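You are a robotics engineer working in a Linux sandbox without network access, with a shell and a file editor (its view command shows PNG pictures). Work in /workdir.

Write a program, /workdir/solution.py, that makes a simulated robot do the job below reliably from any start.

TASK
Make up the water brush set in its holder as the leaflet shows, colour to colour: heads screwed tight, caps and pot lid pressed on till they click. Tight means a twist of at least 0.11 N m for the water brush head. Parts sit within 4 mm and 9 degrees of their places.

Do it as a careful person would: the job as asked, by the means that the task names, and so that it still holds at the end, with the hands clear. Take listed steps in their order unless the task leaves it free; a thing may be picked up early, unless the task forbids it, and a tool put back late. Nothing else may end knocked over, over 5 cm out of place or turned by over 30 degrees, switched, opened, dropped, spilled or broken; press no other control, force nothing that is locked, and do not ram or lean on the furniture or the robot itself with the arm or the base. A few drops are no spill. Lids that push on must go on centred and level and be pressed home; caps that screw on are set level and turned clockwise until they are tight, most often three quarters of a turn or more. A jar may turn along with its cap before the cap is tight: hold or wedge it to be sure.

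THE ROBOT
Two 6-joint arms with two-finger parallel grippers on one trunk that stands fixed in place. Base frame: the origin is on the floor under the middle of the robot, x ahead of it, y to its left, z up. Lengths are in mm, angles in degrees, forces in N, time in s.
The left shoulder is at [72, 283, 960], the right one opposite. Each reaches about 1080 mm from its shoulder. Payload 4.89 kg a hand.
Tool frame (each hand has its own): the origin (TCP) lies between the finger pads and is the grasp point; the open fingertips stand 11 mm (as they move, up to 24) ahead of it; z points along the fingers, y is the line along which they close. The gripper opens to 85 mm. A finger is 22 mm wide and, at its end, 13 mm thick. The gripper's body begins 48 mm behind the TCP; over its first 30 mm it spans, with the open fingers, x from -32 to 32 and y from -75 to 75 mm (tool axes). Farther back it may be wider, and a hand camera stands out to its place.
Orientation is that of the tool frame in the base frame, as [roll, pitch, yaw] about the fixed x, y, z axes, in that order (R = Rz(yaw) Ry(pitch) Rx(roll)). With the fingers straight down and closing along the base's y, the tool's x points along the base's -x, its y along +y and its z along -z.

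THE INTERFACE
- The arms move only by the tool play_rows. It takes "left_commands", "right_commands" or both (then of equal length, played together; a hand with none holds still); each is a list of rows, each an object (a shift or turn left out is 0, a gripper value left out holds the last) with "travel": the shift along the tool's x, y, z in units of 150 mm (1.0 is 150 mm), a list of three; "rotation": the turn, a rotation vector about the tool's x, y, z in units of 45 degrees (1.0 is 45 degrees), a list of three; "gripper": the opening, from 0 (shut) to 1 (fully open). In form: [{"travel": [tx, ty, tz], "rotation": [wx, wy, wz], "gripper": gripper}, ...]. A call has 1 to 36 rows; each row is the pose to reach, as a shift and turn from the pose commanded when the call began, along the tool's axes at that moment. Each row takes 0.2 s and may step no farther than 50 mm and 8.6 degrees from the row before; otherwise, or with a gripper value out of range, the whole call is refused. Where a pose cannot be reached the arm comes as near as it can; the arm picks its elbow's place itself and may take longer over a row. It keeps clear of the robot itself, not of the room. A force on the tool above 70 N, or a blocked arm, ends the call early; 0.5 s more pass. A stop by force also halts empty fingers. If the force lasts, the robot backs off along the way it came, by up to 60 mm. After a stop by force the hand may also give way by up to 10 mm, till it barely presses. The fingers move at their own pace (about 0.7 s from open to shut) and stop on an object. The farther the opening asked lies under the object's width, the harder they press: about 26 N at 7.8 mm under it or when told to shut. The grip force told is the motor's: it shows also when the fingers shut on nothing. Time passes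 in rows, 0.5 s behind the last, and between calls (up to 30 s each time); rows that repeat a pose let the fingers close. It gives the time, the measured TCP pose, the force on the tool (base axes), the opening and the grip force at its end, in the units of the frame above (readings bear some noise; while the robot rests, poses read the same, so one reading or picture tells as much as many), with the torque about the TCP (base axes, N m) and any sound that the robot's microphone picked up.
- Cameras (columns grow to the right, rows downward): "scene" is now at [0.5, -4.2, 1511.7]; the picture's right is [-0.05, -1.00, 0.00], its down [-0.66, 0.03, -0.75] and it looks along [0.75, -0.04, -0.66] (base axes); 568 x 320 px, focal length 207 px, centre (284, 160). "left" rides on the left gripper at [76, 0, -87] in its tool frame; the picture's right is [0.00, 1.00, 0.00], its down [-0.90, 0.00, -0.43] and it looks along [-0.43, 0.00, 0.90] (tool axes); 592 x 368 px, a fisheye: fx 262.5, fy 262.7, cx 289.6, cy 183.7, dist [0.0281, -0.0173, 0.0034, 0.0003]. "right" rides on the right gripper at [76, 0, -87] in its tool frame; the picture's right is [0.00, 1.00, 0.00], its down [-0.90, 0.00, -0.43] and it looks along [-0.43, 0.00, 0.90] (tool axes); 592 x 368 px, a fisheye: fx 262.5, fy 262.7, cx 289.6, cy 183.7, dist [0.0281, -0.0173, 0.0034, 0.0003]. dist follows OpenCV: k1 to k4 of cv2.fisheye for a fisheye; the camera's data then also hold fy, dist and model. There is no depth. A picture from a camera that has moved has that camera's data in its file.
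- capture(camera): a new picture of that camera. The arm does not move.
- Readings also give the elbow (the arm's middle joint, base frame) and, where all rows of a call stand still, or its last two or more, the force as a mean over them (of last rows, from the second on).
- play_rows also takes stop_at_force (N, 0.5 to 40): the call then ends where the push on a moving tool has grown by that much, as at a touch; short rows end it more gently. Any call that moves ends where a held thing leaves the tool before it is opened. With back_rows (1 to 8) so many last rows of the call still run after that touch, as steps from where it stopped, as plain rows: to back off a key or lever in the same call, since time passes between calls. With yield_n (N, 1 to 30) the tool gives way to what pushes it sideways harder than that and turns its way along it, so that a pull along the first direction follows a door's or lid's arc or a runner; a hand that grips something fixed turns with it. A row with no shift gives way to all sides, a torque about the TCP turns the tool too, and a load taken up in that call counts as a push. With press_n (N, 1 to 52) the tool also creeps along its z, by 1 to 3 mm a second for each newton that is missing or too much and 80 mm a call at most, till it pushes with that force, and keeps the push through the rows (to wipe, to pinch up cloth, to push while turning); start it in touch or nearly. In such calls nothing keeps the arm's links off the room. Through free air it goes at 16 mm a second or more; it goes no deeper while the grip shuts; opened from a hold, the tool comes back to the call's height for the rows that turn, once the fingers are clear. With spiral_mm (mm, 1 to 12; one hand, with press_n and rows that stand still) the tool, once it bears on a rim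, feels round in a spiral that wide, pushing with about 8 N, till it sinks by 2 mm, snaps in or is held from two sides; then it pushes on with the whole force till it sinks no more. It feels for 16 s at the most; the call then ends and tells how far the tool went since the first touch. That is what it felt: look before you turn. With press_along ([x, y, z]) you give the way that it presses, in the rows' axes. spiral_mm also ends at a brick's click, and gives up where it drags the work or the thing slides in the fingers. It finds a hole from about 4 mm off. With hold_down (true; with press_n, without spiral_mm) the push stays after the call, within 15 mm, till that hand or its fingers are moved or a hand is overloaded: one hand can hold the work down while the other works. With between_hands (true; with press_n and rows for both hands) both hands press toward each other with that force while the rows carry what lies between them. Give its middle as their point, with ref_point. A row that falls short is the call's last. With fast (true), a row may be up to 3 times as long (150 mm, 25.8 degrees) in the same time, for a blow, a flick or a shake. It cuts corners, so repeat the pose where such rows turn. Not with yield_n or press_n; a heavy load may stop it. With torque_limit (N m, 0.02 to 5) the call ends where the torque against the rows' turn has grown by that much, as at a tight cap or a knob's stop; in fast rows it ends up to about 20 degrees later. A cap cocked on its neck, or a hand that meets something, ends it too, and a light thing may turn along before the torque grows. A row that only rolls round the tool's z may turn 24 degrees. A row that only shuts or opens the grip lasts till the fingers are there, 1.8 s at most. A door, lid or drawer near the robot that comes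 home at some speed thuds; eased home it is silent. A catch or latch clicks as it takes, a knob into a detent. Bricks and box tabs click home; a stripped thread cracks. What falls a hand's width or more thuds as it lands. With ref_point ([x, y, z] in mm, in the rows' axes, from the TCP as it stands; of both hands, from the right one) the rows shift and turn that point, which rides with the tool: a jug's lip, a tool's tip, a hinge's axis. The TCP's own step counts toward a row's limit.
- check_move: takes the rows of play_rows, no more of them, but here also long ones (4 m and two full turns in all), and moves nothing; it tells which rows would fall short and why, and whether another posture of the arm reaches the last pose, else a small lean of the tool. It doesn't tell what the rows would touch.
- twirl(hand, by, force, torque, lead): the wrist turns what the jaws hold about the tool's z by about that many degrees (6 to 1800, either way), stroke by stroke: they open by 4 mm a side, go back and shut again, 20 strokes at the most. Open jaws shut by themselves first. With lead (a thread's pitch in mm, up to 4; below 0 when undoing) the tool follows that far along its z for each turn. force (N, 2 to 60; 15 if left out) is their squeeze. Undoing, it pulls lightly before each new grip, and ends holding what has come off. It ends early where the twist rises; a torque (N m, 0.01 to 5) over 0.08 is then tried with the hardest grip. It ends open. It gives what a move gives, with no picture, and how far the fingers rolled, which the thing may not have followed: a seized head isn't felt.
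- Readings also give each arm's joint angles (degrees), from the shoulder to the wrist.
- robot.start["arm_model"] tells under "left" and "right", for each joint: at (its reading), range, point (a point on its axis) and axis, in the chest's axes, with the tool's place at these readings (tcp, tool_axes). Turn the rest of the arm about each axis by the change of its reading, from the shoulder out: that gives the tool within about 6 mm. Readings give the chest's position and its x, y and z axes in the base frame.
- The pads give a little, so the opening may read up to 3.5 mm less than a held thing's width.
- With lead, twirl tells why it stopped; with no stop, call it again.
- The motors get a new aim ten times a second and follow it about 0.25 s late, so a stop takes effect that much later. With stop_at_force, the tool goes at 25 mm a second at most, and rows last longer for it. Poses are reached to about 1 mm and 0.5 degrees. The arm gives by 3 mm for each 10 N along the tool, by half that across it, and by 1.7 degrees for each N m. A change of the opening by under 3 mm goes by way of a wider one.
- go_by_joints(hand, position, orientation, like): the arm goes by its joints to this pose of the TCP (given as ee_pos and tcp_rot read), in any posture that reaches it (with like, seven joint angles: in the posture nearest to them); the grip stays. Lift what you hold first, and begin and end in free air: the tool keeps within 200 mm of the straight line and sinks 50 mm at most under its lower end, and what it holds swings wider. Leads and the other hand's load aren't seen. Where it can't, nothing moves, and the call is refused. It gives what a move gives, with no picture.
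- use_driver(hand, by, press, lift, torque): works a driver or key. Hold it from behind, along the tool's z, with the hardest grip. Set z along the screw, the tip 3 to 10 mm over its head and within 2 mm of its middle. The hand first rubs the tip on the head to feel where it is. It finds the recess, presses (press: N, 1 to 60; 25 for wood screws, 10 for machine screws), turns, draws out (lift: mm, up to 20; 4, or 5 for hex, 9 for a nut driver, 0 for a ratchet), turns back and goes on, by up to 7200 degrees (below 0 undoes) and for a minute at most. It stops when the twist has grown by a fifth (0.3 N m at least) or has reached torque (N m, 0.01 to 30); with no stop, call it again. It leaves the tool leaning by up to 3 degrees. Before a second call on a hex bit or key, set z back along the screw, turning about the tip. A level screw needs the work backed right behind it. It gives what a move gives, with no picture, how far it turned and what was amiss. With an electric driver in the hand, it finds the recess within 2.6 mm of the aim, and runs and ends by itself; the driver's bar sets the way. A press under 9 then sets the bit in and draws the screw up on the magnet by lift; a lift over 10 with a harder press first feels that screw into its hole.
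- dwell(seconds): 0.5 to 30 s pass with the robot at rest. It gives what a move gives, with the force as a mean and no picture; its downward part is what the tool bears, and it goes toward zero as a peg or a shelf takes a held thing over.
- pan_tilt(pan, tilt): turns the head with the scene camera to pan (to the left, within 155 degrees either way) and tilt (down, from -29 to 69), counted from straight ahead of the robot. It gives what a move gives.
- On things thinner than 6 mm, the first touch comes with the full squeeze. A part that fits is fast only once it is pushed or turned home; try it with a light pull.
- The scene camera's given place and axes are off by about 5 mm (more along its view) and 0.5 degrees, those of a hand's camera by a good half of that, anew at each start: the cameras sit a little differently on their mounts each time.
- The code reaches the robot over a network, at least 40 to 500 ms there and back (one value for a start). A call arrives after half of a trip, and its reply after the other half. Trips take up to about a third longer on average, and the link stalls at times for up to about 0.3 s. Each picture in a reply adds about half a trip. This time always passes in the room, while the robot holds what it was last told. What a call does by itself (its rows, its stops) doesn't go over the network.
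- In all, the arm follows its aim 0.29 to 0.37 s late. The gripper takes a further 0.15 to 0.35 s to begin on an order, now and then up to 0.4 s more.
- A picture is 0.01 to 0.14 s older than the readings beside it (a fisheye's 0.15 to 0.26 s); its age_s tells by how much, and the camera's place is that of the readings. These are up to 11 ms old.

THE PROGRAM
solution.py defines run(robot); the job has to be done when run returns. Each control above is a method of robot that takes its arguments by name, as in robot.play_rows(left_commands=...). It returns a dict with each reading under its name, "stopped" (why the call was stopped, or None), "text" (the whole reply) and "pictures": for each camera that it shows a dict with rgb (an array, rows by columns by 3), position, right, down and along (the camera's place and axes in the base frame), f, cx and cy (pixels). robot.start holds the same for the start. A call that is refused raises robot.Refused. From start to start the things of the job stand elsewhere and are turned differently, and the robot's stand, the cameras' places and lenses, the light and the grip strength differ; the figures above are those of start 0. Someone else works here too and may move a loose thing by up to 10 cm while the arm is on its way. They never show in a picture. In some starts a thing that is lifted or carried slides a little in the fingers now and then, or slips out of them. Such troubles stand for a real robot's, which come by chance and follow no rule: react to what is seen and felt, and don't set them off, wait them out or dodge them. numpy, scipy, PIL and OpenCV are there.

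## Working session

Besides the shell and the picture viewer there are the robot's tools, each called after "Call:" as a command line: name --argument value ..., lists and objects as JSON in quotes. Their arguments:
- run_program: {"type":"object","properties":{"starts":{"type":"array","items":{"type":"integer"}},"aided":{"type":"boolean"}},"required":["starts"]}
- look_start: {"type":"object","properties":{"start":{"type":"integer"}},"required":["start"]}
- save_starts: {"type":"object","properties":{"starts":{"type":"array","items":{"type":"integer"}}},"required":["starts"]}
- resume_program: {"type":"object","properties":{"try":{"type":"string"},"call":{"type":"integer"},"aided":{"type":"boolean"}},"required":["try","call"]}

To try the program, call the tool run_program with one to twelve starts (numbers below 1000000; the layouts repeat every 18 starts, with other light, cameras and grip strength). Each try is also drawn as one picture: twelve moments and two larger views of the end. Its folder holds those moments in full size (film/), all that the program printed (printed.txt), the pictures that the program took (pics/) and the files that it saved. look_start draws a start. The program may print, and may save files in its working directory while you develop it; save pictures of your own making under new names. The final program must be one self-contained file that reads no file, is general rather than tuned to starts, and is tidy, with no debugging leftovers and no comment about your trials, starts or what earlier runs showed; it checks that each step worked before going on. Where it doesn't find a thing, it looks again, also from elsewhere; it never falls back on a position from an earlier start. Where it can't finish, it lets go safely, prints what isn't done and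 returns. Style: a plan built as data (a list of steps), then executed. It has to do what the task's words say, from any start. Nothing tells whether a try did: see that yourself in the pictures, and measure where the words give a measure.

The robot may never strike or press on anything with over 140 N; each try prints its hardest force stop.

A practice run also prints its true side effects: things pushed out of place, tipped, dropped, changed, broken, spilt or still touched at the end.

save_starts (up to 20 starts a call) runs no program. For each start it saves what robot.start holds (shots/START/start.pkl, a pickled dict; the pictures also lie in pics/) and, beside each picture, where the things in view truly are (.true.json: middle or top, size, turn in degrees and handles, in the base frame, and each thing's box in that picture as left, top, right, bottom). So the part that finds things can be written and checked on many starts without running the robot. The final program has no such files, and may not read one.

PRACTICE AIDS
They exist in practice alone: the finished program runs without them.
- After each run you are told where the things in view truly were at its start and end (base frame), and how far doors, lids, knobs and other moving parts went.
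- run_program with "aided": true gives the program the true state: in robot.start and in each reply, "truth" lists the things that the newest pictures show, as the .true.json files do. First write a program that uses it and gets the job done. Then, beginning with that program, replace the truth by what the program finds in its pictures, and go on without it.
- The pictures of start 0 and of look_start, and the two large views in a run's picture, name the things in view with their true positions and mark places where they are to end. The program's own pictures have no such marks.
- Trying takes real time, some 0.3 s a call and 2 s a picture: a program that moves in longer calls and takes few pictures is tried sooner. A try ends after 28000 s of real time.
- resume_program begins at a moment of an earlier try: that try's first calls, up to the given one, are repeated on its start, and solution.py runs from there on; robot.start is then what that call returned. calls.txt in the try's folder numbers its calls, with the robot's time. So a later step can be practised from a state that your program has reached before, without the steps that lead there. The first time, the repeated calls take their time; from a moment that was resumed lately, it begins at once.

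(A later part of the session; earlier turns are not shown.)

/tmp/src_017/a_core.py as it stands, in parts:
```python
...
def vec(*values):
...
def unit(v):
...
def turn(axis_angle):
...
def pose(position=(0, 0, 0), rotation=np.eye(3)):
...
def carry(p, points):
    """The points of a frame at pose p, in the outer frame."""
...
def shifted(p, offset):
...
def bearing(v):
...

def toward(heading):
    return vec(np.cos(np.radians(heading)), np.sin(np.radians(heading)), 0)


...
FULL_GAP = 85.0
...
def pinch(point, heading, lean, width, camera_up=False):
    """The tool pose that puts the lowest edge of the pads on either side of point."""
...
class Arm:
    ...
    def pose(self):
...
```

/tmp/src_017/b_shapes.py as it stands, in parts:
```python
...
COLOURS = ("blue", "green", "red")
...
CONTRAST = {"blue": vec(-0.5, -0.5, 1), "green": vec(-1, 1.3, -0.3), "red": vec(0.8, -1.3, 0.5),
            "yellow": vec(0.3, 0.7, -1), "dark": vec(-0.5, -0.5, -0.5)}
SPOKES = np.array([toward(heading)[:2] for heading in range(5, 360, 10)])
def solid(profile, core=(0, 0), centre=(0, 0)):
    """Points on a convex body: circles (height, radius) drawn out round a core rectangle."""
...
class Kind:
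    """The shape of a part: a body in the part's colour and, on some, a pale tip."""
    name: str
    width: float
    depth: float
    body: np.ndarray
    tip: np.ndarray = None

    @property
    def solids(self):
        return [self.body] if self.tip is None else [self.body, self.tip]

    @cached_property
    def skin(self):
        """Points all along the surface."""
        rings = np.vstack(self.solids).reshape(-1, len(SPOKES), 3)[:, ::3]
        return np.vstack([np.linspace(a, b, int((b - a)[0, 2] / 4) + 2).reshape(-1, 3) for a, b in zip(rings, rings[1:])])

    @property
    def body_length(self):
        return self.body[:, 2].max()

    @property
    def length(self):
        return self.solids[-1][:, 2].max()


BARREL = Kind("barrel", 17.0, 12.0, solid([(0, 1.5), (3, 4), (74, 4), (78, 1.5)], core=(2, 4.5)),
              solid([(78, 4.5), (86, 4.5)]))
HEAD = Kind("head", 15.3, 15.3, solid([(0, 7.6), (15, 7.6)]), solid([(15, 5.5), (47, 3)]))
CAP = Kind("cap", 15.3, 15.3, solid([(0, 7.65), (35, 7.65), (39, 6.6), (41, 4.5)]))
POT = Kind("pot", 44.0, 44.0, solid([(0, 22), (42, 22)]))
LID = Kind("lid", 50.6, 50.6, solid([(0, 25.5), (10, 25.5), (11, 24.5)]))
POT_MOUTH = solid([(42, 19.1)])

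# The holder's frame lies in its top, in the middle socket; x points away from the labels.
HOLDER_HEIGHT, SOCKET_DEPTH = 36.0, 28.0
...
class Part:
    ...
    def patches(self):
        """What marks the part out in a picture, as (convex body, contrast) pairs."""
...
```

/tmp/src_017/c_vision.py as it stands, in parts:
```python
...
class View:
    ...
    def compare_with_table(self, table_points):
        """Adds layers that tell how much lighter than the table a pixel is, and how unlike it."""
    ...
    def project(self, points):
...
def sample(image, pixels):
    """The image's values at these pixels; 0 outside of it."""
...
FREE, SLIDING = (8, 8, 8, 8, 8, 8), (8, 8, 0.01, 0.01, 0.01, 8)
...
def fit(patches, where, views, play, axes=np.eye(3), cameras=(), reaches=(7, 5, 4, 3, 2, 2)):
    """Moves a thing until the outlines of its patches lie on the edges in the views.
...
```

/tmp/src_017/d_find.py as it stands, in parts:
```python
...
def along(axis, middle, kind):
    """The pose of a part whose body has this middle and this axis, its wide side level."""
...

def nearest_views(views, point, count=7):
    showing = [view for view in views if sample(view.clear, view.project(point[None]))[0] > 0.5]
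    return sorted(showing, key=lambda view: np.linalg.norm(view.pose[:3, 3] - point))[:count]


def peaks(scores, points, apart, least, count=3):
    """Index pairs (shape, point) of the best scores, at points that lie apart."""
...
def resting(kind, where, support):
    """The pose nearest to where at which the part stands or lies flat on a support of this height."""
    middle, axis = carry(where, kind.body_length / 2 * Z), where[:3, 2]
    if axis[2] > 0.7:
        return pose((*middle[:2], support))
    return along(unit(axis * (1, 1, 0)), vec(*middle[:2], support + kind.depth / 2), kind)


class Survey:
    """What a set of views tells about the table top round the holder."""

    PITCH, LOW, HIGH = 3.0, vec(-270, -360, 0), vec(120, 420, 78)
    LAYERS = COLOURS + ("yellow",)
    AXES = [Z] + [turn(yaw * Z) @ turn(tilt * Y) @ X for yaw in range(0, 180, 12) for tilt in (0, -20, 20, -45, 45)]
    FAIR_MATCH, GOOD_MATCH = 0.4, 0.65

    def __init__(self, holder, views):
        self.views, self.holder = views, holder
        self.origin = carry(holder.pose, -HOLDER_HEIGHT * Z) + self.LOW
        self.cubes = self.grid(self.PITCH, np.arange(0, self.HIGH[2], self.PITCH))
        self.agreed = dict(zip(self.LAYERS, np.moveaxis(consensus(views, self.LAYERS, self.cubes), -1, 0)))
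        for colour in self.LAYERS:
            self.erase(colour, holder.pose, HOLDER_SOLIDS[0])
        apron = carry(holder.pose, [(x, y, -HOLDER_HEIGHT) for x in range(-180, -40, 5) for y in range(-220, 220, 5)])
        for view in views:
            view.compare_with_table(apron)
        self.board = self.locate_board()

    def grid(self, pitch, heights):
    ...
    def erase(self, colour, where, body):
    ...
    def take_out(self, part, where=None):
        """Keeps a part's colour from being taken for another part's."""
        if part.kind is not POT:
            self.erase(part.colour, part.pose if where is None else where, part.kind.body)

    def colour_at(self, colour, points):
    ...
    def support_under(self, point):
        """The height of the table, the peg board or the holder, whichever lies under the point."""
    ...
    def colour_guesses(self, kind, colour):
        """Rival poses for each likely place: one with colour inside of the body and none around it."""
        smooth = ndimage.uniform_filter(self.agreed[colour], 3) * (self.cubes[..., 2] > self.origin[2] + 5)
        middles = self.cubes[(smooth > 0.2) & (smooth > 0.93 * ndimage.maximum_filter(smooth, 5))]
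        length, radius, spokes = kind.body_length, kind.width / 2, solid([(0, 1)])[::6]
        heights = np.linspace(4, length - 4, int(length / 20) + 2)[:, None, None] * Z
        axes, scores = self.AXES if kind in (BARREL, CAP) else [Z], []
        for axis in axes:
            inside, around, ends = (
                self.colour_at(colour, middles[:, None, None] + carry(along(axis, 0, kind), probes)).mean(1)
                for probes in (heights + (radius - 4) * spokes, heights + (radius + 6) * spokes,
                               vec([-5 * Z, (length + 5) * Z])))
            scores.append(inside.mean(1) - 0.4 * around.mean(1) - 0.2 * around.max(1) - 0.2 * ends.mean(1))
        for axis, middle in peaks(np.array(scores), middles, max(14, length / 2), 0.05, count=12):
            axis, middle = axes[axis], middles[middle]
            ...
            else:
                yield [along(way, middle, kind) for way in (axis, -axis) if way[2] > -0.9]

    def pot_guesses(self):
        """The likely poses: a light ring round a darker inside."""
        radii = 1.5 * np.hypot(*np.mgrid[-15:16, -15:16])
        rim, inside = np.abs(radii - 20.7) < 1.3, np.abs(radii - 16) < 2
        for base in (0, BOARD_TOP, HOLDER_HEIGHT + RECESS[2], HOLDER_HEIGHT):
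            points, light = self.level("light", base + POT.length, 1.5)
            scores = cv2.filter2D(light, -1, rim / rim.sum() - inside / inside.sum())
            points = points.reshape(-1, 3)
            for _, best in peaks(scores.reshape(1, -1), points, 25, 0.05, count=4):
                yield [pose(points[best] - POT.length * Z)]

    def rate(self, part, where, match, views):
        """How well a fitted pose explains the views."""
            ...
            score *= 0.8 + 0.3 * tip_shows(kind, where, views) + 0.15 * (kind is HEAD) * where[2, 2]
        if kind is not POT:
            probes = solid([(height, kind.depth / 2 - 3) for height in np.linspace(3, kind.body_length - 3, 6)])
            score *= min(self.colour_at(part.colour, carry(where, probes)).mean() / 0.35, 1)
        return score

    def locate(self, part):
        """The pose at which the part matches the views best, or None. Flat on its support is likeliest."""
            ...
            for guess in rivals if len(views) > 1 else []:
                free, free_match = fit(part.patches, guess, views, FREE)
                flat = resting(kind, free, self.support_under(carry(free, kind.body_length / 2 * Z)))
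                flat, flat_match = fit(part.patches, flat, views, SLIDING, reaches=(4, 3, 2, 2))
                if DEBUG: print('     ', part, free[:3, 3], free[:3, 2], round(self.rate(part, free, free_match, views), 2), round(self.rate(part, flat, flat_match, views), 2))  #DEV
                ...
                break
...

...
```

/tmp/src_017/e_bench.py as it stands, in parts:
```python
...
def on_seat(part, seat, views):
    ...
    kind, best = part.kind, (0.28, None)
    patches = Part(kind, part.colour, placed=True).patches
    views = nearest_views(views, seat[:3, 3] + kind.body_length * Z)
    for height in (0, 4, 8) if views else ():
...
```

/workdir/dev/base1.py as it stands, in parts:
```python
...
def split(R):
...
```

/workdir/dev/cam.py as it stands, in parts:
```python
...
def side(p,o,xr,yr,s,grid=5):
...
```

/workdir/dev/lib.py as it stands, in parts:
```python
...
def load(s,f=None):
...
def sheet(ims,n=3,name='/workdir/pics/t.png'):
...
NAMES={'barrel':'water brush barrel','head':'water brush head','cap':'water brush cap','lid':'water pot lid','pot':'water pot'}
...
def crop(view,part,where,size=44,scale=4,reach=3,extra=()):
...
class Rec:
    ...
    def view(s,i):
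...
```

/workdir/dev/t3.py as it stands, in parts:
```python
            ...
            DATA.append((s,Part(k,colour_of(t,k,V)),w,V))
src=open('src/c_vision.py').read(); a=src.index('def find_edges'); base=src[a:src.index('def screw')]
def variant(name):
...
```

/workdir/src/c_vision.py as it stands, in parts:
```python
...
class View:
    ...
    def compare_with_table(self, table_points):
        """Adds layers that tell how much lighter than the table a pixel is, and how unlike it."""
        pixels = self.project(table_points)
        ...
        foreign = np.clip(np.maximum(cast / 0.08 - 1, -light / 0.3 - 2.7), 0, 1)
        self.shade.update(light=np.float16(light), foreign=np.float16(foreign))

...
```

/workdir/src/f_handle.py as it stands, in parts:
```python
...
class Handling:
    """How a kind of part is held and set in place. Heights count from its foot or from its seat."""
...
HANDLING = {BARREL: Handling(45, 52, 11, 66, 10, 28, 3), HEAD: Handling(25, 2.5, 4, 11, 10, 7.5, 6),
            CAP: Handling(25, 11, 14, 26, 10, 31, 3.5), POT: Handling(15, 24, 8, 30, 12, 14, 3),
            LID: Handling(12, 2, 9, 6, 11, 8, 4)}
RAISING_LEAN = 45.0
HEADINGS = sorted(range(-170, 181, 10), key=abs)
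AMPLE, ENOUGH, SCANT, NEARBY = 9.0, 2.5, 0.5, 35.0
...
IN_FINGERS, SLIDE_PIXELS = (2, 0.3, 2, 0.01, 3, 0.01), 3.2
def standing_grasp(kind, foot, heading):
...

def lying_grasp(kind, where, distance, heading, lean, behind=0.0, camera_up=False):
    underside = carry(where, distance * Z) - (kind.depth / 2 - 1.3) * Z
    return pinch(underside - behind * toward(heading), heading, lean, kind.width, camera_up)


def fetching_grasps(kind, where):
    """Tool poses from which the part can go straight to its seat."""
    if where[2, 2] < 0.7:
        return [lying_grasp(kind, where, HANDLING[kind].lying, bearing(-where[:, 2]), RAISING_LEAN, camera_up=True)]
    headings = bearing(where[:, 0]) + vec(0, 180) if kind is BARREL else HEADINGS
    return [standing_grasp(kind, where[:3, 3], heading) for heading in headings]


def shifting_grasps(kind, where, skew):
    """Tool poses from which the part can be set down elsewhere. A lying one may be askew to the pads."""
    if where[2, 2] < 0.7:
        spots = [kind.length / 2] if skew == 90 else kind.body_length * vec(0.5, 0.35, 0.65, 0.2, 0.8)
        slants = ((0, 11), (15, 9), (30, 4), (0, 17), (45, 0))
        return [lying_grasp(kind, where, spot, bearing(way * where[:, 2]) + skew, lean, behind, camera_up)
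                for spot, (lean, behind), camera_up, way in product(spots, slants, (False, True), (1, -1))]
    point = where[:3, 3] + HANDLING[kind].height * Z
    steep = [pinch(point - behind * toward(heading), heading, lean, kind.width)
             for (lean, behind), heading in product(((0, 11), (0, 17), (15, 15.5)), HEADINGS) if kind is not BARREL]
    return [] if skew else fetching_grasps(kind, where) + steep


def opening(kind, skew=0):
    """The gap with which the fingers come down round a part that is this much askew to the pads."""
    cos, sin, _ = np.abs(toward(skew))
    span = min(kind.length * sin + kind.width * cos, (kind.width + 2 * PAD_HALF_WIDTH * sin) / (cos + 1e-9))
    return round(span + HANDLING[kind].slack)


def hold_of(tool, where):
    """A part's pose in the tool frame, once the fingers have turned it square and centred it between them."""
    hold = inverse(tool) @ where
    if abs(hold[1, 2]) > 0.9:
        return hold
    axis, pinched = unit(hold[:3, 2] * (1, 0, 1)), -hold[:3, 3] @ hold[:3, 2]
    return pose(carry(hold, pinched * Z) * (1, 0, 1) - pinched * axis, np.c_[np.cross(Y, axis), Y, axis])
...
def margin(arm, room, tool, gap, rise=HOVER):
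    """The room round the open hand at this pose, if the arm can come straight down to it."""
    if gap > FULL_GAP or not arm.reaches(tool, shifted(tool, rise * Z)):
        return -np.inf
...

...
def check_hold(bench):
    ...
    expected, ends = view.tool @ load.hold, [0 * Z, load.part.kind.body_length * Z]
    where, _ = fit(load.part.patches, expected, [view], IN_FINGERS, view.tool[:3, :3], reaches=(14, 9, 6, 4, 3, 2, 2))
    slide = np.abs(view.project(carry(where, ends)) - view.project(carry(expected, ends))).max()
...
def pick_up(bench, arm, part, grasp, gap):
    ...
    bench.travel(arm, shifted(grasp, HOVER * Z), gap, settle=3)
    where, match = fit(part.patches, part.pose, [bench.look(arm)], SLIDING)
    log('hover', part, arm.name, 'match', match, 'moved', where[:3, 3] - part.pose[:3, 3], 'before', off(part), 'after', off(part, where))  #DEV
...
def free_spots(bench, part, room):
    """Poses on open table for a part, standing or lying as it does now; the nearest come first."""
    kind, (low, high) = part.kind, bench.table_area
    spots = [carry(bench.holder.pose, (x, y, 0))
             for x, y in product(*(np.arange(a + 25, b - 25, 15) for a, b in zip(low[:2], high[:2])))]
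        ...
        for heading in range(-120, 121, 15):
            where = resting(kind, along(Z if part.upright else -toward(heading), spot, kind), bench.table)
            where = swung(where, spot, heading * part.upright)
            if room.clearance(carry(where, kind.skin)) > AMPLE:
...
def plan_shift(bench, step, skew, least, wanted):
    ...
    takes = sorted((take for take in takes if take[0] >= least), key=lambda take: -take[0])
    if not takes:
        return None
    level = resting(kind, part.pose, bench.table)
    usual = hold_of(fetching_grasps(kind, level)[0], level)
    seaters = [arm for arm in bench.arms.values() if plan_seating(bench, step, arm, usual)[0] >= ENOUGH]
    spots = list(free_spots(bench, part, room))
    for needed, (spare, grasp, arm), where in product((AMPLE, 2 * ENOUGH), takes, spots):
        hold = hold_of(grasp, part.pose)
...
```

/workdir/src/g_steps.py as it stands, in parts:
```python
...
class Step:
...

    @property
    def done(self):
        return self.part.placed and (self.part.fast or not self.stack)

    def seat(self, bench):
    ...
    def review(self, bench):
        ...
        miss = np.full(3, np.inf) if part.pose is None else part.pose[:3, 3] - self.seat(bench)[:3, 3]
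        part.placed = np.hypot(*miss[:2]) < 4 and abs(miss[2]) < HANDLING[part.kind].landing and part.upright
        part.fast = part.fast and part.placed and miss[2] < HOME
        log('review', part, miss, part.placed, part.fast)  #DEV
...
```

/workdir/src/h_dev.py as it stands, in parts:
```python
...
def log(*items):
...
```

View /workdir/pics/t.png

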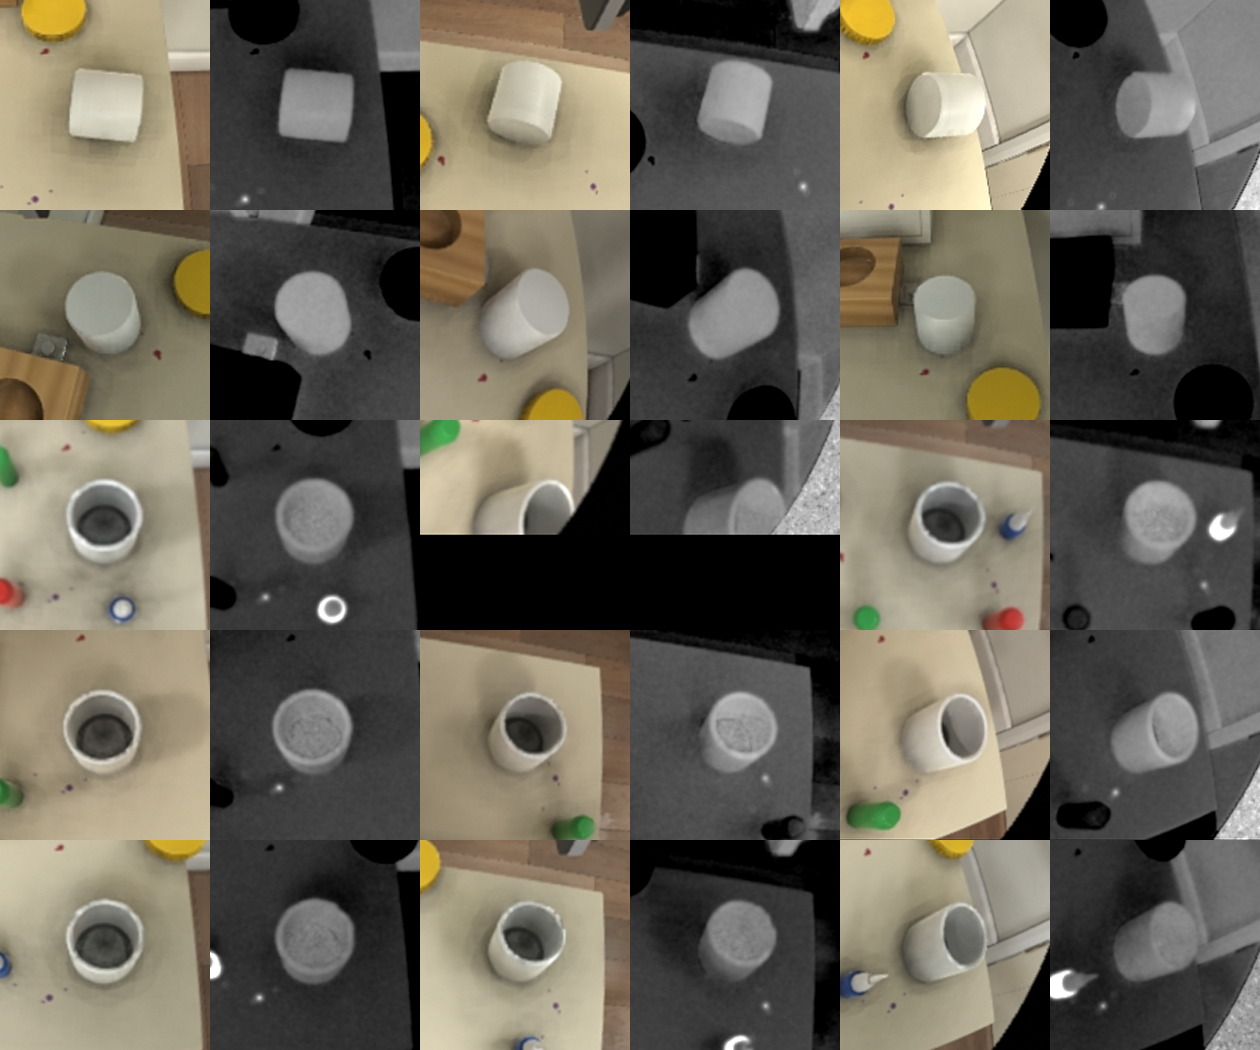

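```bash
cd /workdir; cat > /tmp/v.py <<'E'
exec(open('dev/lib.py').read())
ims=[]
for run,first,c in (('017_start1',1,(899,-229,746)),('017_start1',87,(913,-208,746)),('017_start6',69,(871,-146,798)),('017_start6',81,(871,-146,798))):
    r=Rec(run); V=[r.view(i) for i in range(first,first+11)]
    T=[t for i in range(first,first+11) for t in r.R[i]['truth'] if 'lid' in t['name']]; print(T[0]); c=T[0]['centre']
    for v in nearest_views(V,vec(*c),6):
        u=v.project(vec(*c)); M=np.float32([[1.75,0,-1.75*(u[0]-60)],[0,1.75,-1.75*(u[1]-60)]])
        ims.append(cv2.warpAffine(v.lens['rgb'],M,(210,210),flags=cv2.INTER_CUBIC)[::-1,::-1])
    ims+=[ims[0]*0]*(-len(ims)%6)
sheet(ims,6)
E
python /tmp/v.py
```

```text
{'name': 'water pot lid', 'centre': [899.0, -229.0, 746.0], 'size': [51.0, 51.0, 11.0], 'yaw': 4.0, 'tilt': 0, 'foot_top_z': [740.0, 751.0]}
{'name': 'water pot lid', 'centre': [912.0, -207.0, 747.0], 'size': [51.0, 51.0, 11.0], 'yaw': -36.0, 'tilt': 176, 'foot_top_z': [740.0, 755.0]}
{'name': 'water pot lid', 'centre': [872.0, -146.0, 798.0], 'size': [51.0, 51.0, 11.0], 'yaw': -111.0, 'tilt': 47, 'foot_top_z': [771.0, 826.0]}
{'name': 'water pot lid', 'centre': [836.0, -183.0, 766.0], 'size': [51.0, 51.0, 11.0], 'yaw': -60.0, 'tilt': 90, 'foot_top_z': [734.0, 797.0]}
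```

View /workdir/pics/t.png

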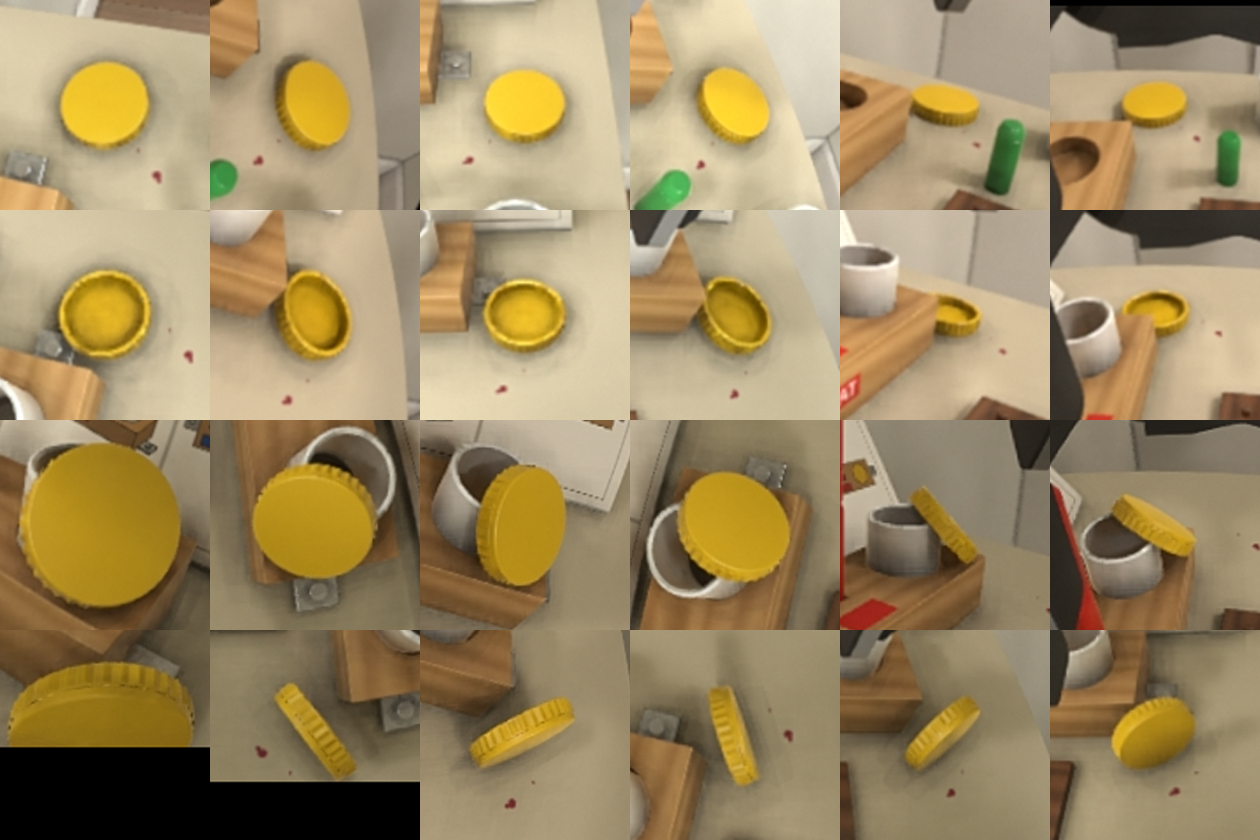

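```bash
cd /workdir; cp -r src /tmp/src_019; cat > /tmp/ed.py <<'E'
class Ed:
    def __init__(s,p): s.p='/workdir/'+p; s.s=open(s.p).read()
    def __enter__(s): return s
    def __exit__(s,t,*a):
        if t is None: open(s.p,'w').write(s.s)
    def __call__(s,a,b,n=1):
        assert s.s.count(a)==n,(s.s.count(a),a); s.s=s.s.replace(a,b)
    def between(s,a,b,new):
        i=s.s.index(a); j=s.s.index(b,i) if b else len(s.s); s.s=s.s[:i]+new+s.s[j:]
E
python - <<'E'
exec(open('/tmp/ed.py').read())
with Ed('src/a_core.py') as r:
    r('''def toward(heading):''','''def tilt(p):
    """How far a pose's z is from pointing straight up."""
    return np.degrees(np.arccos(np.clip(p[2, 2], -1, 1)))


def toward(heading):''')
with Ed('src/b_shapes.py') as r:
    r('''"yellow": vec(0.3, 0.7, -1), "dark"''','''"yellow": vec(0.3, 0.7, -1), "white": vec(-0.5, -0.5, 1.3), "dark"''')
    r('''    """The shape of a part: a body in the part's colour and, on some, a pale tip."""''','''    """The shape of a part: a body in the part's colour and, on some, a pale tip or a wide open end."""''')
    r('''    tip: np.ndarray = None
''','''    tip: np.ndarray = None
    open_end: float = None
''')
    r('''solid([(0, 22), (42, 22)]))''','''solid([(0, 22), (42, 22)]), open_end=42)''')
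    r('''(10, 25.5), (11, 24.5)]))''','''(10, 25.5), (11, 24.5)]), open_end=0)''')
    r('''POT_MOUTH = solid([(42, 19.1)])
''','''POT_MOUTH = solid([(42, 19.1)])
UPRIGHT, LEANING, LYING, INVERTED = 12.0, 50.0, 115.0, 165.0  # the tilts that part one way to rest from the next
''')
    r.between('''    @property
    def upright(self):''','''    @property
    def solids(self):
        return [carry''','''    def patches(self, where):
        """What marks the part out in a picture when it has this pose, as (convex body, contrast) pairs."""
        if self.kind is POT and tilt(where) < 2 * UPRIGHT:
            return [(POT_MOUTH, "dark")]
        sunk = SOCKET_DEPTH if self.kind is BARREL and self.placed else 0
        return [(np.maximum(self.kind.body, (-np.inf, -np.inf, sunk)), self.colour)]

''')
with Ed('src/c_vision.py') as r:
    r('''        """Adds layers that tell how much lighter than the table a pixel is, and how unlike it."""''','''        """Adds layers that tell how much lighter than the table a pixel is, how much whiter and how unlike it."""''')
    r('''        self.shade.update(light=np.float16(light), foreign=np.float16(foreign))''','''        white = np.clip(ratio @ CONTRAST["blue"] / 0.06 - 0.5, 0, 1)
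        self.shade.update(light=np.float16(light), foreign=np.float16(foreign), white=np.float16(white))''')
with Ed('src/d_find.py') as r:
    r('''def nearest_views(''','''def open_end_shows(kind, where, views):
    """From -1 to 1: how far the part's open end looks ringed, and its other end plain."""
    total, weights = 0, 1e-12
    for view, (height, way) in product(views, ((0, -1), (kind.length, 1))):
        rings = carry(where, solid([(height, kind.width / 2 - inset) for inset in np.arange(1.5, 9)]))
        pixels, sight = view.project(rings), view.pose[:3, 3] - rings.mean(0)
        relief = np.median(np.ptp(np.log(sample(view.rgb, pixels).sum(1) + 36).reshape(-1, len(SPOKES)), axis=0))
        weight = sample(view.clear, pixels).min() * max(way * where[:3, 2] @ unit(sight) - 0.2, 0) / (sight @ sight)
        total += weight * np.clip(relief / 0.08 - 1.7, -1, 1) * (1 if height == kind.open_end else -1)
        weights += weight
    return total / weights


def nearest_views(''')
    r('''    if axis[2] > 0.7:
        return pose((*middle[:2], support))
''','''    if axis[2] > 0.7 or axis[2] < -0.7 and kind.open_end is not None:
        return along(np.sign(axis[2]) * Z, vec(*middle[:2], support + kind.body_length / 2), kind)
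''')
    r('''    LAYERS = COLOURS + ("yellow",)
    AXES = [Z] + [turn(yaw * Z) @ turn(tilt * Y) @ X for yaw in range(0, 180, 12) for tilt in (0, -20, 20, -45, 45)]
''','''    LAYERS = COLOURS + ("yellow", "white")
    AXES = [Z] + [turn(yaw * Z) @ turn(dip * Y) @ X
                  for yaw in range(0, 180, 12) for dip in (0, -20, 20, -45, 45, -68, 68)]
''')
    r('''        self.origin = carry(holder.pose, -HOLDER_HEIGHT * Z) + self.LOW
''','''        apron = carry(holder.pose, [(x, y, -HOLDER_HEIGHT) for x in range(-180, -40, 5) for y in range(-220, 220, 5)])
        for view in views:
            view.compare_with_table(apron)
        self.origin = carry(holder.pose, -HOLDER_HEIGHT * Z) + self.LOW
''')
    r('''        apron = carry(holder.pose, [(x, y, -HOLDER_HEIGHT) for x in range(-180, -40, 5) for y in range(-220, 220, 5)])
        for view in views:
            view.compare_with_table(apron)
        self.board =''','''        self.board =''')
    r('''        if part.kind is not POT:
            self.erase(part.colour, part.pose if where is None else where, part.kind.body)''','''        self.erase(part.colour, part.pose if where is None else where, part.kind.body)''')
    r("axes, scores = self.AXES if kind in (BARREL, CAP) else [Z], []","axes, scores = [Z] if kind is HEAD else self.AXES, []")
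    r("for way in (axis, -axis) if way[2] > -0.9]","for way in (axis, -axis) if way[2] > -0.9 or kind is LID]")
    r.between("    def pot_guesses(self):","    def rate(",'''    def pot_guesses(self):
        """Rival poses for each white blob of the pot's size."""
        white, cubes = self.agreed["white"], self.cubes.reshape(-1, 3)
        scores = ndimage.uniform_filter(white, 11, mode="constant") - ndimage.uniform_filter(white, (23, 23, 11))
        for _, best in peaks(scores.reshape(1, -1), cubes, 30, 0.1, count=5):
            if DEBUG: print('   blob', cubes[best], scores.flat[best])  #DEV
            middle = vec(*cubes[best, :2], self.support_under(cubes[best]) + POT.length / 2)
            yield [along(axis, middle, POT) for axis in (Z, -Z, *map(toward, range(0, 360, 30)))]

''')
    r('''        if kind is not POT:
            probes = solid([(height, kind.depth / 2 - 3) for height in np.linspace(3, kind.body_length - 3, 6)])
            score *= min(self.colour_at(part.colour, carry(where, probes)).mean() / 0.35, 1)
        return score
''','''        if kind.open_end is not None:
            score *= 0.7 + 0.3 * open_end_shows(kind, where, views)
        probes = solid([(height, kind.depth / 2 - 3) for height in np.linspace(3, kind.body_length - 3, 6)])
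        return score * min(self.colour_at(part.colour, carry(where, probes)).mean() / 0.35, 1)
''')
    r("fit(part.patches, guess,","fit(part.patches(guess), guess,")
    r("fit(part.patches, flat,","fit(part.patches(flat), flat,")
with Ed('src/e_bench.py') as r:
    r("placed=True).patches\n","placed=True).patches(seat)\n")
with Ed('src/f_handle.py') as r:
    r("POT: Handling(15, 24, 8, 30, 12, 14, 3)","POT: Handling(15, 24, 8, 36, 12, 14, 3)")
    r("RAISING_LEAN = 45.0\n","RAISING_LEAN, MOST_LEAN = 45.0, 62.0\n")
    r.between("def lying_grasp(","def opening(",'''def lying_grasp(kind, where, distance, heading, lean, behind=0.0, camera_up=False):
    """The pads reach down past the part's axis, but not as far as its lowest point."""
    point = carry(where, distance * Z)
    point[2] = max(point[2] - 6.5, carry(where, kind.body)[:, 2].min() + 1.3)
    return pinch(point - behind * toward(heading), heading, lean, kind.width, camera_up)


def fetching_grasps(kind, where):
    """Tool poses from which the part can go straight to its seat."""
    how = HANDLING[kind]
    if tilt(where) > UPRIGHT:
        lean = min(tilt(where) / 2, RAISING_LEAN)
        return [lying_grasp(kind, where, how.lying, bearing(-where[:, 2]), lean, camera_up=True)]
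    headings = bearing(where[:, 0]) + vec(0, 180) if kind is BARREL else HEADINGS
    return [standing_grasp(kind, carry(where, how.height * Z) - how.height * Z, heading) for heading in headings]


def shifting_grasps(kind, where, skew):
    """Tool poses from which the part can be set down elsewhere.

    A lying part may be askew to the pads. One that is upside down is taken so that it can be laid on its side."""
    if UPRIGHT < tilt(where) < LYING:
        spots = [kind.length / 2] if skew == 90 else kind.body_length * vec(0.5, 0.35, 0.65, 0.2, 0.8)
        slants = ((0, 11), (15, 9), (30, 4), (0, 17), (45, 0))
        return [lying_grasp(kind, where, spot, bearing(way * where[:, 2]) + skew, lean, behind, camera_up)
                for spot, (lean, behind), camera_up, way in product(spots, slants, (False, True), (1, -1))]
    if skew:
        return []
    if tilt(where) > UPRIGHT:
        headings = HEADINGS if tilt(where) > INVERTED else [bearing(-where[:, 2])]
        return [lying_grasp(kind, where, kind.body_length / 2, heading, RAISING_LEAN, camera_up=camera_up)
                for camera_up, heading in product((True, False), headings)]
    point = carry(where, HANDLING[kind].height * Z)
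    return fetching_grasps(kind, where) + [
        pinch(point - behind * toward(heading), heading, lean, kind.width)
        for (lean, behind), heading in product(((0, 11), (0, 17), (15, 15.5)), HEADINGS) if kind is not BARREL]


''')
    r("if gap > FULL_GAP or not arm.reaches(","if gap > FULL_GAP or 180 - tilt(tool) > MOST_LEAN or not arm.reaches(")
    r('''fit(load.part.patches, expected, [view], IN_FINGERS, view.tool[:3, :3], reaches=(14, 9, 6, 4, 3, 2, 2))''','''fit(load.part.patches(expected), expected, [view], IN_FINGERS, view.tool[:3, :3],
                   reaches=(14, 9, 6, 4, 3, 2, 2))''')
    r("fit(part.patches, part.pose,","fit(part.patches(part.pose), part.pose,")
    r('''    """Poses on open table for a part, standing or lying as it does now; the nearest come first."""
    kind, (low, high) = part.kind, bench.table_area
''','''    """Poses on open table for a part, standing if it nearly does so now, else lying; the nearest come first."""
    kind, stands, (low, high) = part.kind, tilt(part.pose) < LEANING and part.kind is not BARREL, bench.table_area
''')
    r("along(Z if part.upright else -toward(heading)","along(Z if stands else -toward(heading)")
    r("heading * part.upright)","heading * stands)")
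    r('''    if not takes:
        return None
    level = resting(kind, part.pose, bench.table)
    usual = hold_of(fetching_grasps(kind, level)[0], level)
''','''    spots = list(free_spots(bench, part, room)) if takes else []
    if not spots:
        return None
    usual = hold_of(fetching_grasps(kind, spots[0])[0], spots[0])
''')
    r('''    spots = list(free_spots(bench, part, room))
    for needed''','''    for needed''')
with Ed('src/g_steps.py') as r:
    r('''        part.placed = np.hypot(*miss[:2]) < 4 and abs(miss[2]) < HANDLING[part.kind].landing and part.upright
''','''        near = np.hypot(*miss[:2]) < 4 and abs(miss[2]) < HANDLING[part.kind].landing
        part.placed = near and tilt(part.pose) < UPRIGHT
''')
E
cat > dev/t13.py <<'E'
# offline: locate pot and lid in recorded surveys
exec(open('dev/lib.py').read())
DEBUG='-v' in sys.argv
for a in sys.argv[1:]:
    if a=='-v': continue
    run,first=a.split(':'); first=int(first)
    r=Rec(run); V=[r.view(i) for i in range(first,first+11)]; s=Survey(r.holder,V)
    old={(k,c):p for k,c,p,_ in r.R[min(first+11,len(r.R)-1)]['parts']}
    T=[t for i in range(first,first+11) for t in r.R[i]['truth'] or []]
    for part in (Part(LID,'yellow'),Part(POT,'white')):
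        t=time.time(); w=s.locate(part); o=old[part.kind.name,part.colour]
        tr=[x for x in T if x['name']==NAMES[part.kind.name]]
        print(a,part,None if w is None else (carry(w,part.kind.length/2*Z).round(1),round(tilt(w)),round(bearing(w[:,2]))),round(s.score,2),
              '| true',tr and (tr[0]['centre'],tr[0]['tilt'],tr[0]['yaw']),'| old',None if o is None or w is None else (w-o)[:3,3].round(1),f'{time.time()-t:.1f}s',flush=True)
E
python dev/t13.py -v 019_start40:46 019_start48:47 2>&1 | cut -c1-170 | head -70
```

```text
      yellow lid [ 844.93 -200.27  740.2 ] [0. 0. 1.] 0.75 0.75
      yellow lid [ 844.9  -200.21  750.35] [-0.   -0.01 -1.  ] 0.3 0.29
019_start40:46 yellow lid (array([ 845. , -200.4,  745.5]), 0, 64) 0.75 | true [] | old [0. 0. 0.] 1.4s
   blob [ 758.59 -230.07  757.99] 0.3966046
      white pot [ 759.07 -232.68  752.54] [-0.1  -0.    0.99] 0.04 0.01
      white pot [ 757.87 -237.77  785.23] [ 0.12  0.06 -0.99] 0.25 0.2
      white pot [ 740.46 -234.71  749.75] [ 0.96 -0.12  0.23] 0.17 0.21
      white pot [ 742.57 -245.07  762.95] [0.86 0.48 0.17] 0.08 0.04
      white pot [ 756.98 -258.36  762.37] [0.12 0.99 0.01] 0.46 0.43
      white pot [ 756.94 -258.26  762.61] [0.12 0.99 0.01] 0.46 0.43
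      white pot [ 757.08 -258.23  762.28] [0.11 0.99 0.01] 0.47 0.43
      white pot [ 781.19 -239.21  753.72] [-0.99  0.11 -0.08] 0.14 0.08
      white pot [ 780.97 -239.79  759.62] [-0.96  0.12 -0.23] 0.17 0.08
      white pot [ 778.7  -224.9   770.13] [-0.86 -0.48 -0.17] 0.1 0.08
      white pot [ 761.98 -216.66  762.6 ] [-0.12 -0.99 -0.01] 0.39 0.4
      white pot [ 761.81 -216.54  763.08] [-0.12 -0.99 -0.01] 0.4 0.4
      white pot [ 761.81 -216.5   762.83] [-0.11 -0.99 -0.01] 0.38 0.4
      white pot [ 739.56 -234.73  750.37] [ 0.99 -0.11  0.08] 0.14 0.21
   blob [ 755.59 -233.07  787.99] 0.36067706
      white pot [ 755.34 -230.18  753.67] [ 0.03 -0.08  1.  ] 0.05 0.01
      white pot [ 757.35 -237.67  785.04] [ 0.13  0.05 -0.99] 0.25 0.21
      white pot [ 740.18 -234.7   750.69] [ 0.96 -0.12  0.23] 0.17 0.21
      white pot [ 739.89 -246.27  766.31] [ 0.84  0.53 -0.06] 0.05 0.07
      white pot [ 756.93 -258.44  762.48] [0.12 0.99 0.  ] 0.43 0.43
      white pot [ 757.   -258.41  762.51] [0.12 0.99 0.  ] 0.45 0.43
      white pot [ 757.33 -257.41  762.33] [0.1  0.99 0.06] 0.48 0.43
      white pot [ 780.08 -239.75  758.66] [-0.99  0.11  0.06] 0.09 0.08
      white pot [ 780.7  -239.73  760.54] [-0.96  0.12 -0.23] 0.17 0.08
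      white pot [ 775.36 -223.9   763.99] [-0.84 -0.53  0.06] 0.1 0.08
      white pot [ 762.02 -216.75  762.53] [-0.12 -0.99 -0.  ] 0.41 0.4
      white pot [ 761.96 -216.71  762.65] [-0.12 -0.99 -0.  ] 0.39 0.4
      white pot [ 761.45 -215.69  764.95] [-0.1  -0.99 -0.06] 0.34 0.4
      white pot [ 738.41 -235.2   761.31] [ 0.99 -0.11 -0.06] 0.22 0.21
   blob [950.59 108.93 754.99] 0.31641236
      white pot [950.76  93.87 744.49] [-0.06  0.19  0.98] 0.09 0.09
      white pot [960.37 114.29 788.17] [ 0.02  0.05 -1.  ] 0.19 0.13
      white pot [933.74 115.37 760.53] [ 0.87 -0.02  0.5 ] 0.27 0.09
      white pot [933.02 114.52 756.03] [0.73 0.01 0.69] 0.16 0.07
      white pot [958.5   94.36 759.77] [0.   1.   0.05] 0.23 0.19
      white pot [958.71  94.66 759.53] [-0.01  1.    0.06] 0.25 0.19
      white pot [959.81  95.14 758.72] [-0.06  0.99  0.1 ] 0.25 0.19
      white pot [979.77 102.38 750.78] [-0.78  0.61 -0.11] 0.03 0.05
      white pot [970.21 114.55 781.36] [-0.87  0.02 -0.5 ] 0.12 0.06
      white pot [963.52 114.99 784.89] [-0.73 -0.01 -0.69] 0.16 0.06
      white pot [958.62 136.31 761.8 ] [-0.   -1.   -0.05] 0.18 0.14
      white pot [958.4  136.58 762.15] [ 0.01 -1.   -0.06] 0.16 0.15
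      white pot [957.32 136.87 762.77] [ 0.06 -0.99 -0.1 ] 0.19 0.15
      white pot [946.91 128.1  746.04] [ 0.78 -0.61  0.11] 0.06 0.07
   blob [ 758.59 -260.07  754.99] 0.25016034
      white pot [ 758.74 -249.68  740.75] [-0.01 -0.56  0.83] 0.12 0.03
      white pot [ 755.   -261.59  779.97] [ 0.15  0.4  -0.9 ] 0.18 0.11
      white pot [ 738.51 -263.15  753.24] [1.   0.03 0.08] 0.14 0.14
      white pot [ 739.73 -263.83  752.25] [0.99 0.07 0.15] 0.15 0.14
      white pot [ 756.34 -275.59  756.39] [0.08 0.98 0.17] 0.12 0.12
      white pot [ 756.57 -275.74  756.11] [0.07 0.98 0.17] 0.12 0.12
      white pot [ 775.4  -270.66  760.21] [-0.52  0.84  0.18] 0.06 0.04
      white pot [ 780.25 -262.28  756.31] [-1.   -0.02 -0.07] 0.14 0.07
      white pot [ 780.37 -262.03  756.53] [-1.   -0.03 -0.08] 0.14 0.07
      white pot [ 781.16 -261.09  758.57] [-0.99 -0.07 -0.15] 0.15 0.07
      white pot [ 759.66 -234.33  763.52] [-0.08 -0.98 -0.17] 0.29 0.23
      white pot [ 759.54 -234.47  763.31] [-0.07 -0.98 -0.17] 0.28 0.23
      white pot [ 753.75 -235.44  767.66] [ 0.52 -0.84 -0.18] 0.15 0.1
      white pot [ 738.36 -262.94  753.32] [1.   0.02 0.07] 0.14 0.14
   blob [929.59 102.93 775.99] 0.24945265
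      white pot [946.09 106.31 736.25] [-0.2  -0.03  0.98] 0.12 0.08
      white pot [922.78  99.66 784.01] [ 0.26 -0.18 -0.95] 0.04 0.05
      white pot [902.95 104.35 760.77] [ 0.98 -0.1  -0.17] 0.07 0.06
      white pot [905.7   90.06 757.93] [ 0.89  0.44 -0.12] 0.07 0.05
      white pot [915.52  79.85 759.13] [ 0.67  0.73 -0.1 ] 0.05 0.04
      white pot [928.54  75.28 767.55] [-0.12  0.99 -0.03] 0.05 0.03
```

```bash
cd /workdir; cat > /tmp/v.py <<'E'
exec(open('dev/lib.py').read())
ims=[]
def prof(kind,where,views):
    for view,(height,way) in product(views,((0,-1),(kind.length,1))):
        rings=carry(where,solid([(height,kind.width/2-i) for i in np.arange(0.5,9)]))
        px,sight=view.project(rings),view.pose[:3,3]-rings.mean(0); f=way*where[:3,2]@unit(sight)
        if f>0.15 and sample(view.clear,px).min()>0.5:
            L=np.log(sample(view.rgb,px).sum(1)+36).reshape(-1,36); p=L.mean(1)
            print('   ','OPEN ' if height==kind.open_end else 'shut ',round(f,2),round(np.linalg.norm(sight)),(100*(p-p[1])).round().astype(int))
for run,first,kind,col,c,ax in (('019_start40',46,POT,'white',(759.5,-237.5,762),vec(-.12,-.99,0)),('019_start48',47,POT,'white',(799,-159,761),-Z),('019_start48',1,POT,'white',(705,-122,761),Z),
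     ('017_start1',87,LID,'yellow',(912,-207,747),-Z),('017_start6',81,LID,'yellow',(836,-183,765.5),toward(30)),('017_start6',1,LID,'yellow',(808,-208,745.5),Z)):
    r=Rec(run); V=nearest_views([r.view(i) for i in range(first,first+11)],vec(*c)); part=Part(kind,col)
    g=along(unit(ax),vec(*c),kind); w,m=fit([(kind.body,col)],g,V,FREE); print(run,kind.name,m,carry(w,kind.length/2*Z),w[:3,2]); prof(kind,w,V)
    if kind is POT:
        part.__class__=type('P',(Part,),{'patches':property(lambda s:[(POT.body,'white')])})
        ims+=[crop(v,part,w,size=100,scale=2) for v in V[:6]]; ims+=[ims[0]*0]*(-len(ims)%6)
sheet(ims,6)
E
python /tmp/v.py
```

```text
019_start40 pot 0.6042151118886497 [ 759.48 -237.46  762.54] [-0.12 -0.99 -0.01]
    shut  0.35 247 [-2  0  0  0  0  0  1  1  2]
    shut  0.63 272 [-4  0  0 -2 -2 -1  0  1  1]
    shut  0.91 322 [ 2  0 -3 -6 -7 -7 -6 -5 -5]
    shut  0.79 352 [ 1  0 -1 -2 -3 -2 -2 -1 -1]
    shut  0.79 405 [ 0  0 -1 -2 -2 -2 -2 -1 -1]
019_start48 pot 0.5919588356084926 [ 798.81 -159.21  759.64] [ 0.03 -0.03 -1.  ]
    shut  0.93 225 [-9  0  1  0 -1 -1 -1 -1 -1]
    shut  0.72 236 [-7  0  3  3  2  2  2  2  2]
    shut  0.78 261 [-9  0  4  4  3  2  2  2  2]
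    shut  0.66 279 [-5  0  2  3  2  1  1  1  1]
    shut  0.38 320 [-3  0  2  4  5  6  6  6  6]
    shut  0.63 335 [-4  0  2  3  3  3  2  2  2]
    shut  0.52 415 [-3  0  2  4  4  5  4  4  4]
019_start48 pot 0.5265375403441059 [ 704.9  -122.03  760.73] [-0.02  0.01  1.  ]
    OPEN  0.98 214 [ -7   0 -14 -48 -76 -81 -83 -87 -91]
    OPEN  0.92 221 [ -7   0 -13 -42 -67 -75 -76 -77 -79]
    OPEN  0.8 226 [-10   0 -10 -37 -61 -69 -72 -74 -76]
    OPEN  0.38 268 [  0   0  -4 -14 -26 -37 -47 -53 -57]
    OPEN  0.64 303 [ -1   0  -7 -22 -40 -55 -63 -66 -67]
    OPEN  0.59 357 [ -3   0  -5 -16 -29 -41 -48 -52 -54]
017_start1 lid 0.6953149211020936 [ 911.88 -207.14  746.23] [ 0.05  0.09 -0.99]
    OPEN  0.9 258 [  3   0 -14 -29 -38 -37 -32 -26 -20]
    OPEN  0.67 280 [  3   0 -11 -27 -39 -43 -42 -39 -35]
    OPEN  0.81 292 [ -1   0  -7 -19 -29 -34 -33 -29 -24]
    OPEN  0.65 301 [  4   0 -11 -26 -37 -41 -40 -38 -35]
    OPEN  0.35 335 [  3   0  -4  -8 -13 -16 -17 -17 -16]
    OPEN  0.49 436 [  4   0  -6 -14 -21 -26 -29 -30 -29]
017_start6 lid 0.7971111859056446 [ 836.07 -182.01  766.13] [0.87 0.49 0.01]
    OPEN  0.56 275 [ 3  0 -3 -5 -5 -5 -4 -4 -4]
    shut  0.18 300 [  4   0  -5 -13 -21 -29 -36 -41 -45]
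017_start6 lid 0.768098141772276 [ 807.87 -207.84  745.36] [-0.    0.01  1.  ]
    shut  0.78 244 [-2  0 -1 -1 -2 -2 -2 -2 -2]
    shut  0.95 252 [-8  0  1  0  0  0  0  0  0]
    shut  0.86 268 [-5  0  0 -1 -1 -1 -1 -1 -1]
    shut  0.74 284 [-3  0 -1 -2 -2 -2 -3 -3 -3]
    shut  0.39 319 [-3  0  1  2  1  1  1  1  1]
    shut  0.63 344 [-5  0  2  2  2  1  1  1  1]
    shut  0.56 418 [-2  0  0  0 -1 -2 -2 -2 -2]
```

View /workdir/pics/t.png

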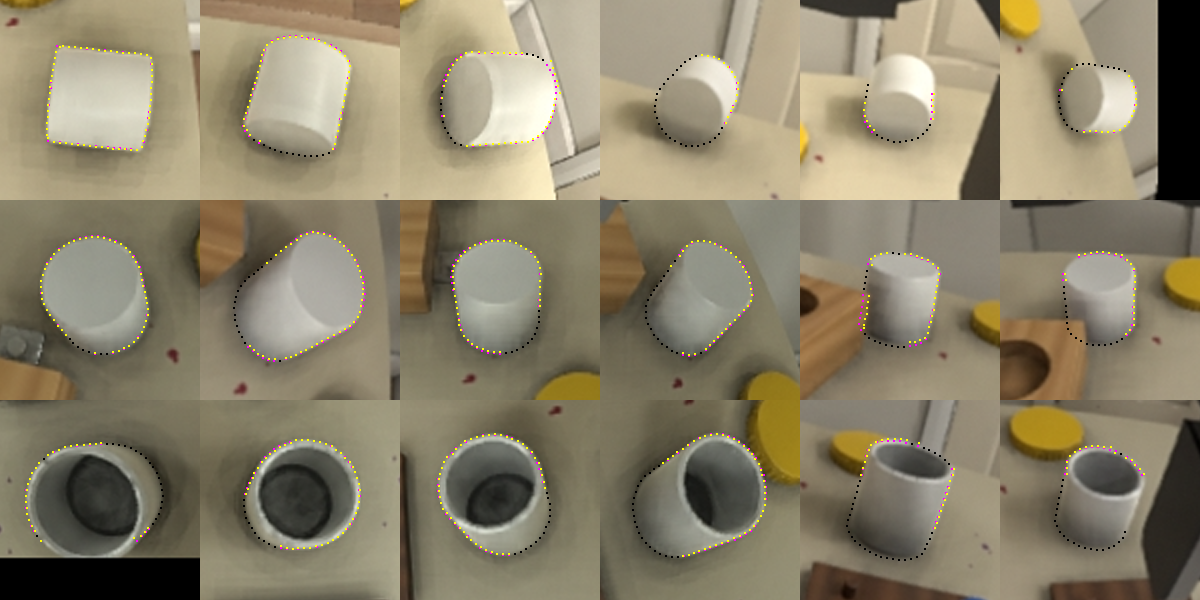

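```bash
cd /workdir; python - <<'E'
exec(open('/tmp/ed.py').read())
with Ed('src/d_find.py') as r:
    r.between('def open_end_shows','def nearest_views','''def open_end_shows(kind, where, views):
    """From -1 to 1: how far the part's open end is darker within its rim, and its other end plain."""
    total, weights = 0, 1e-12
    for view, (height, way) in product(views, ((0, -1), (kind.length, 1))):
        rings = carry(where, solid([(height, kind.width / 2 - inset) for inset in (1.5, 5, 7)]))
        pixels, sight = view.project(rings), view.pose[:3, 3] - rings.mean(0)
        rim, *within = np.log(sample(view.rgb, pixels).sum(1) + 36).reshape(3, -1).mean(1)
        weight = sample(view.clear, pixels).min() * max(way * where[:3, 2] @ unit(sight) - 0.1, 0) / (sight @ sight)
        total += weight * np.clip((rim - np.mean(within)) / 0.08 - 1.5, -1, 1) * (1 if height == kind.open_end else -1)
        weights += weight
    return total / weights


''')
    r("score *= 0.7 + 0.3 * open_end_shows","score *= 0.8 + 0.3 * open_end_shows")
E
cat > /tmp/v.py <<'E'
exec(open('dev/lib.py').read())
C=[]
for run,first,c,ax in (('019_start40',46,(759.5,-237.5,762),vec(-.12,-.99,0)),('019_start48',47,(799,-159,761),-Z),('019_start48',1,(705,-122,761),Z),('019_start37',1,(795,-223,761),Z),('019_start41',1,(682,-264,761),Z),('019_start44',1,(732,-176,761),Z),('019_start40',46,(958,115,761),Y)):
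    r=Rec(run); C.append((nearest_views([r.view(i) for i in range(first,first+11)],vec(*c)),along(unit(ax),vec(*c),POT),c))
for con in ((-.5,-.5,1.3),(-.75,-.75,1.75),(-1,-1,2.3),(-1,-1,2.1),(-1,-1,2),(-1.5,-1.5,3.2),(-1.4,-.6,2.2),(-.6,-1.4,2.2)):
    CONTRAST['white']=vec(*con); out=[]
    for V,g,c in C:
        w,m=fit([(POT.body,'white')],shifted(g,(2,-2,1)),V,FREE); out.append(f"{m:.2f}/{np.linalg.norm(carry(w,21*Z)-c):.1f}")
    print(con,*out)
E
python /tmp/v.py
```

```text
(-0.5, -0.5, 1.3) 0.61/0.5 0.60/1.4 0.52/0.3 0.50/0.5 0.47/0.7 0.49/0.4 0.31/0.7
(-0.75, -0.75, 1.75) 0.60/0.6 0.63/0.9 0.52/0.4 0.49/0.5 0.48/0.7 0.50/0.3 0.27/1.1
(-1, -1, 2.3) 0.67/0.7 0.67/0.9 0.55/0.4 0.56/0.5 0.53/0.7 0.52/0.4 0.28/1.7
(-1, -1, 2.1) 0.49/0.3 0.54/0.9 0.50/1.3 0.49/0.5 0.48/0.8 0.40/0.3 0.24/6.3
(-1, -1, 2) 0.37/0.3 0.41/1.3 0.45/1.1 0.41/1.3 0.45/0.9 0.35/0.4 0.15/3.5
(-1.5, -1.5, 3.2) 0.67/0.4 0.72/0.9 0.58/0.3 0.59/0.5 0.58/0.7 0.54/0.5 0.26/9.1
(-1.4, -0.6, 2.2) 0.63/0.5 0.67/0.9 0.55/0.5 0.54/0.5 0.51/0.7 0.49/0.3 0.27/2.2
(-0.6, -1.4, 2.2) 0.60/0.7 0.63/1.0 0.52/0.7 0.51/0.4 0.48/0.7 0.45/0.3 0.26/1.3
```

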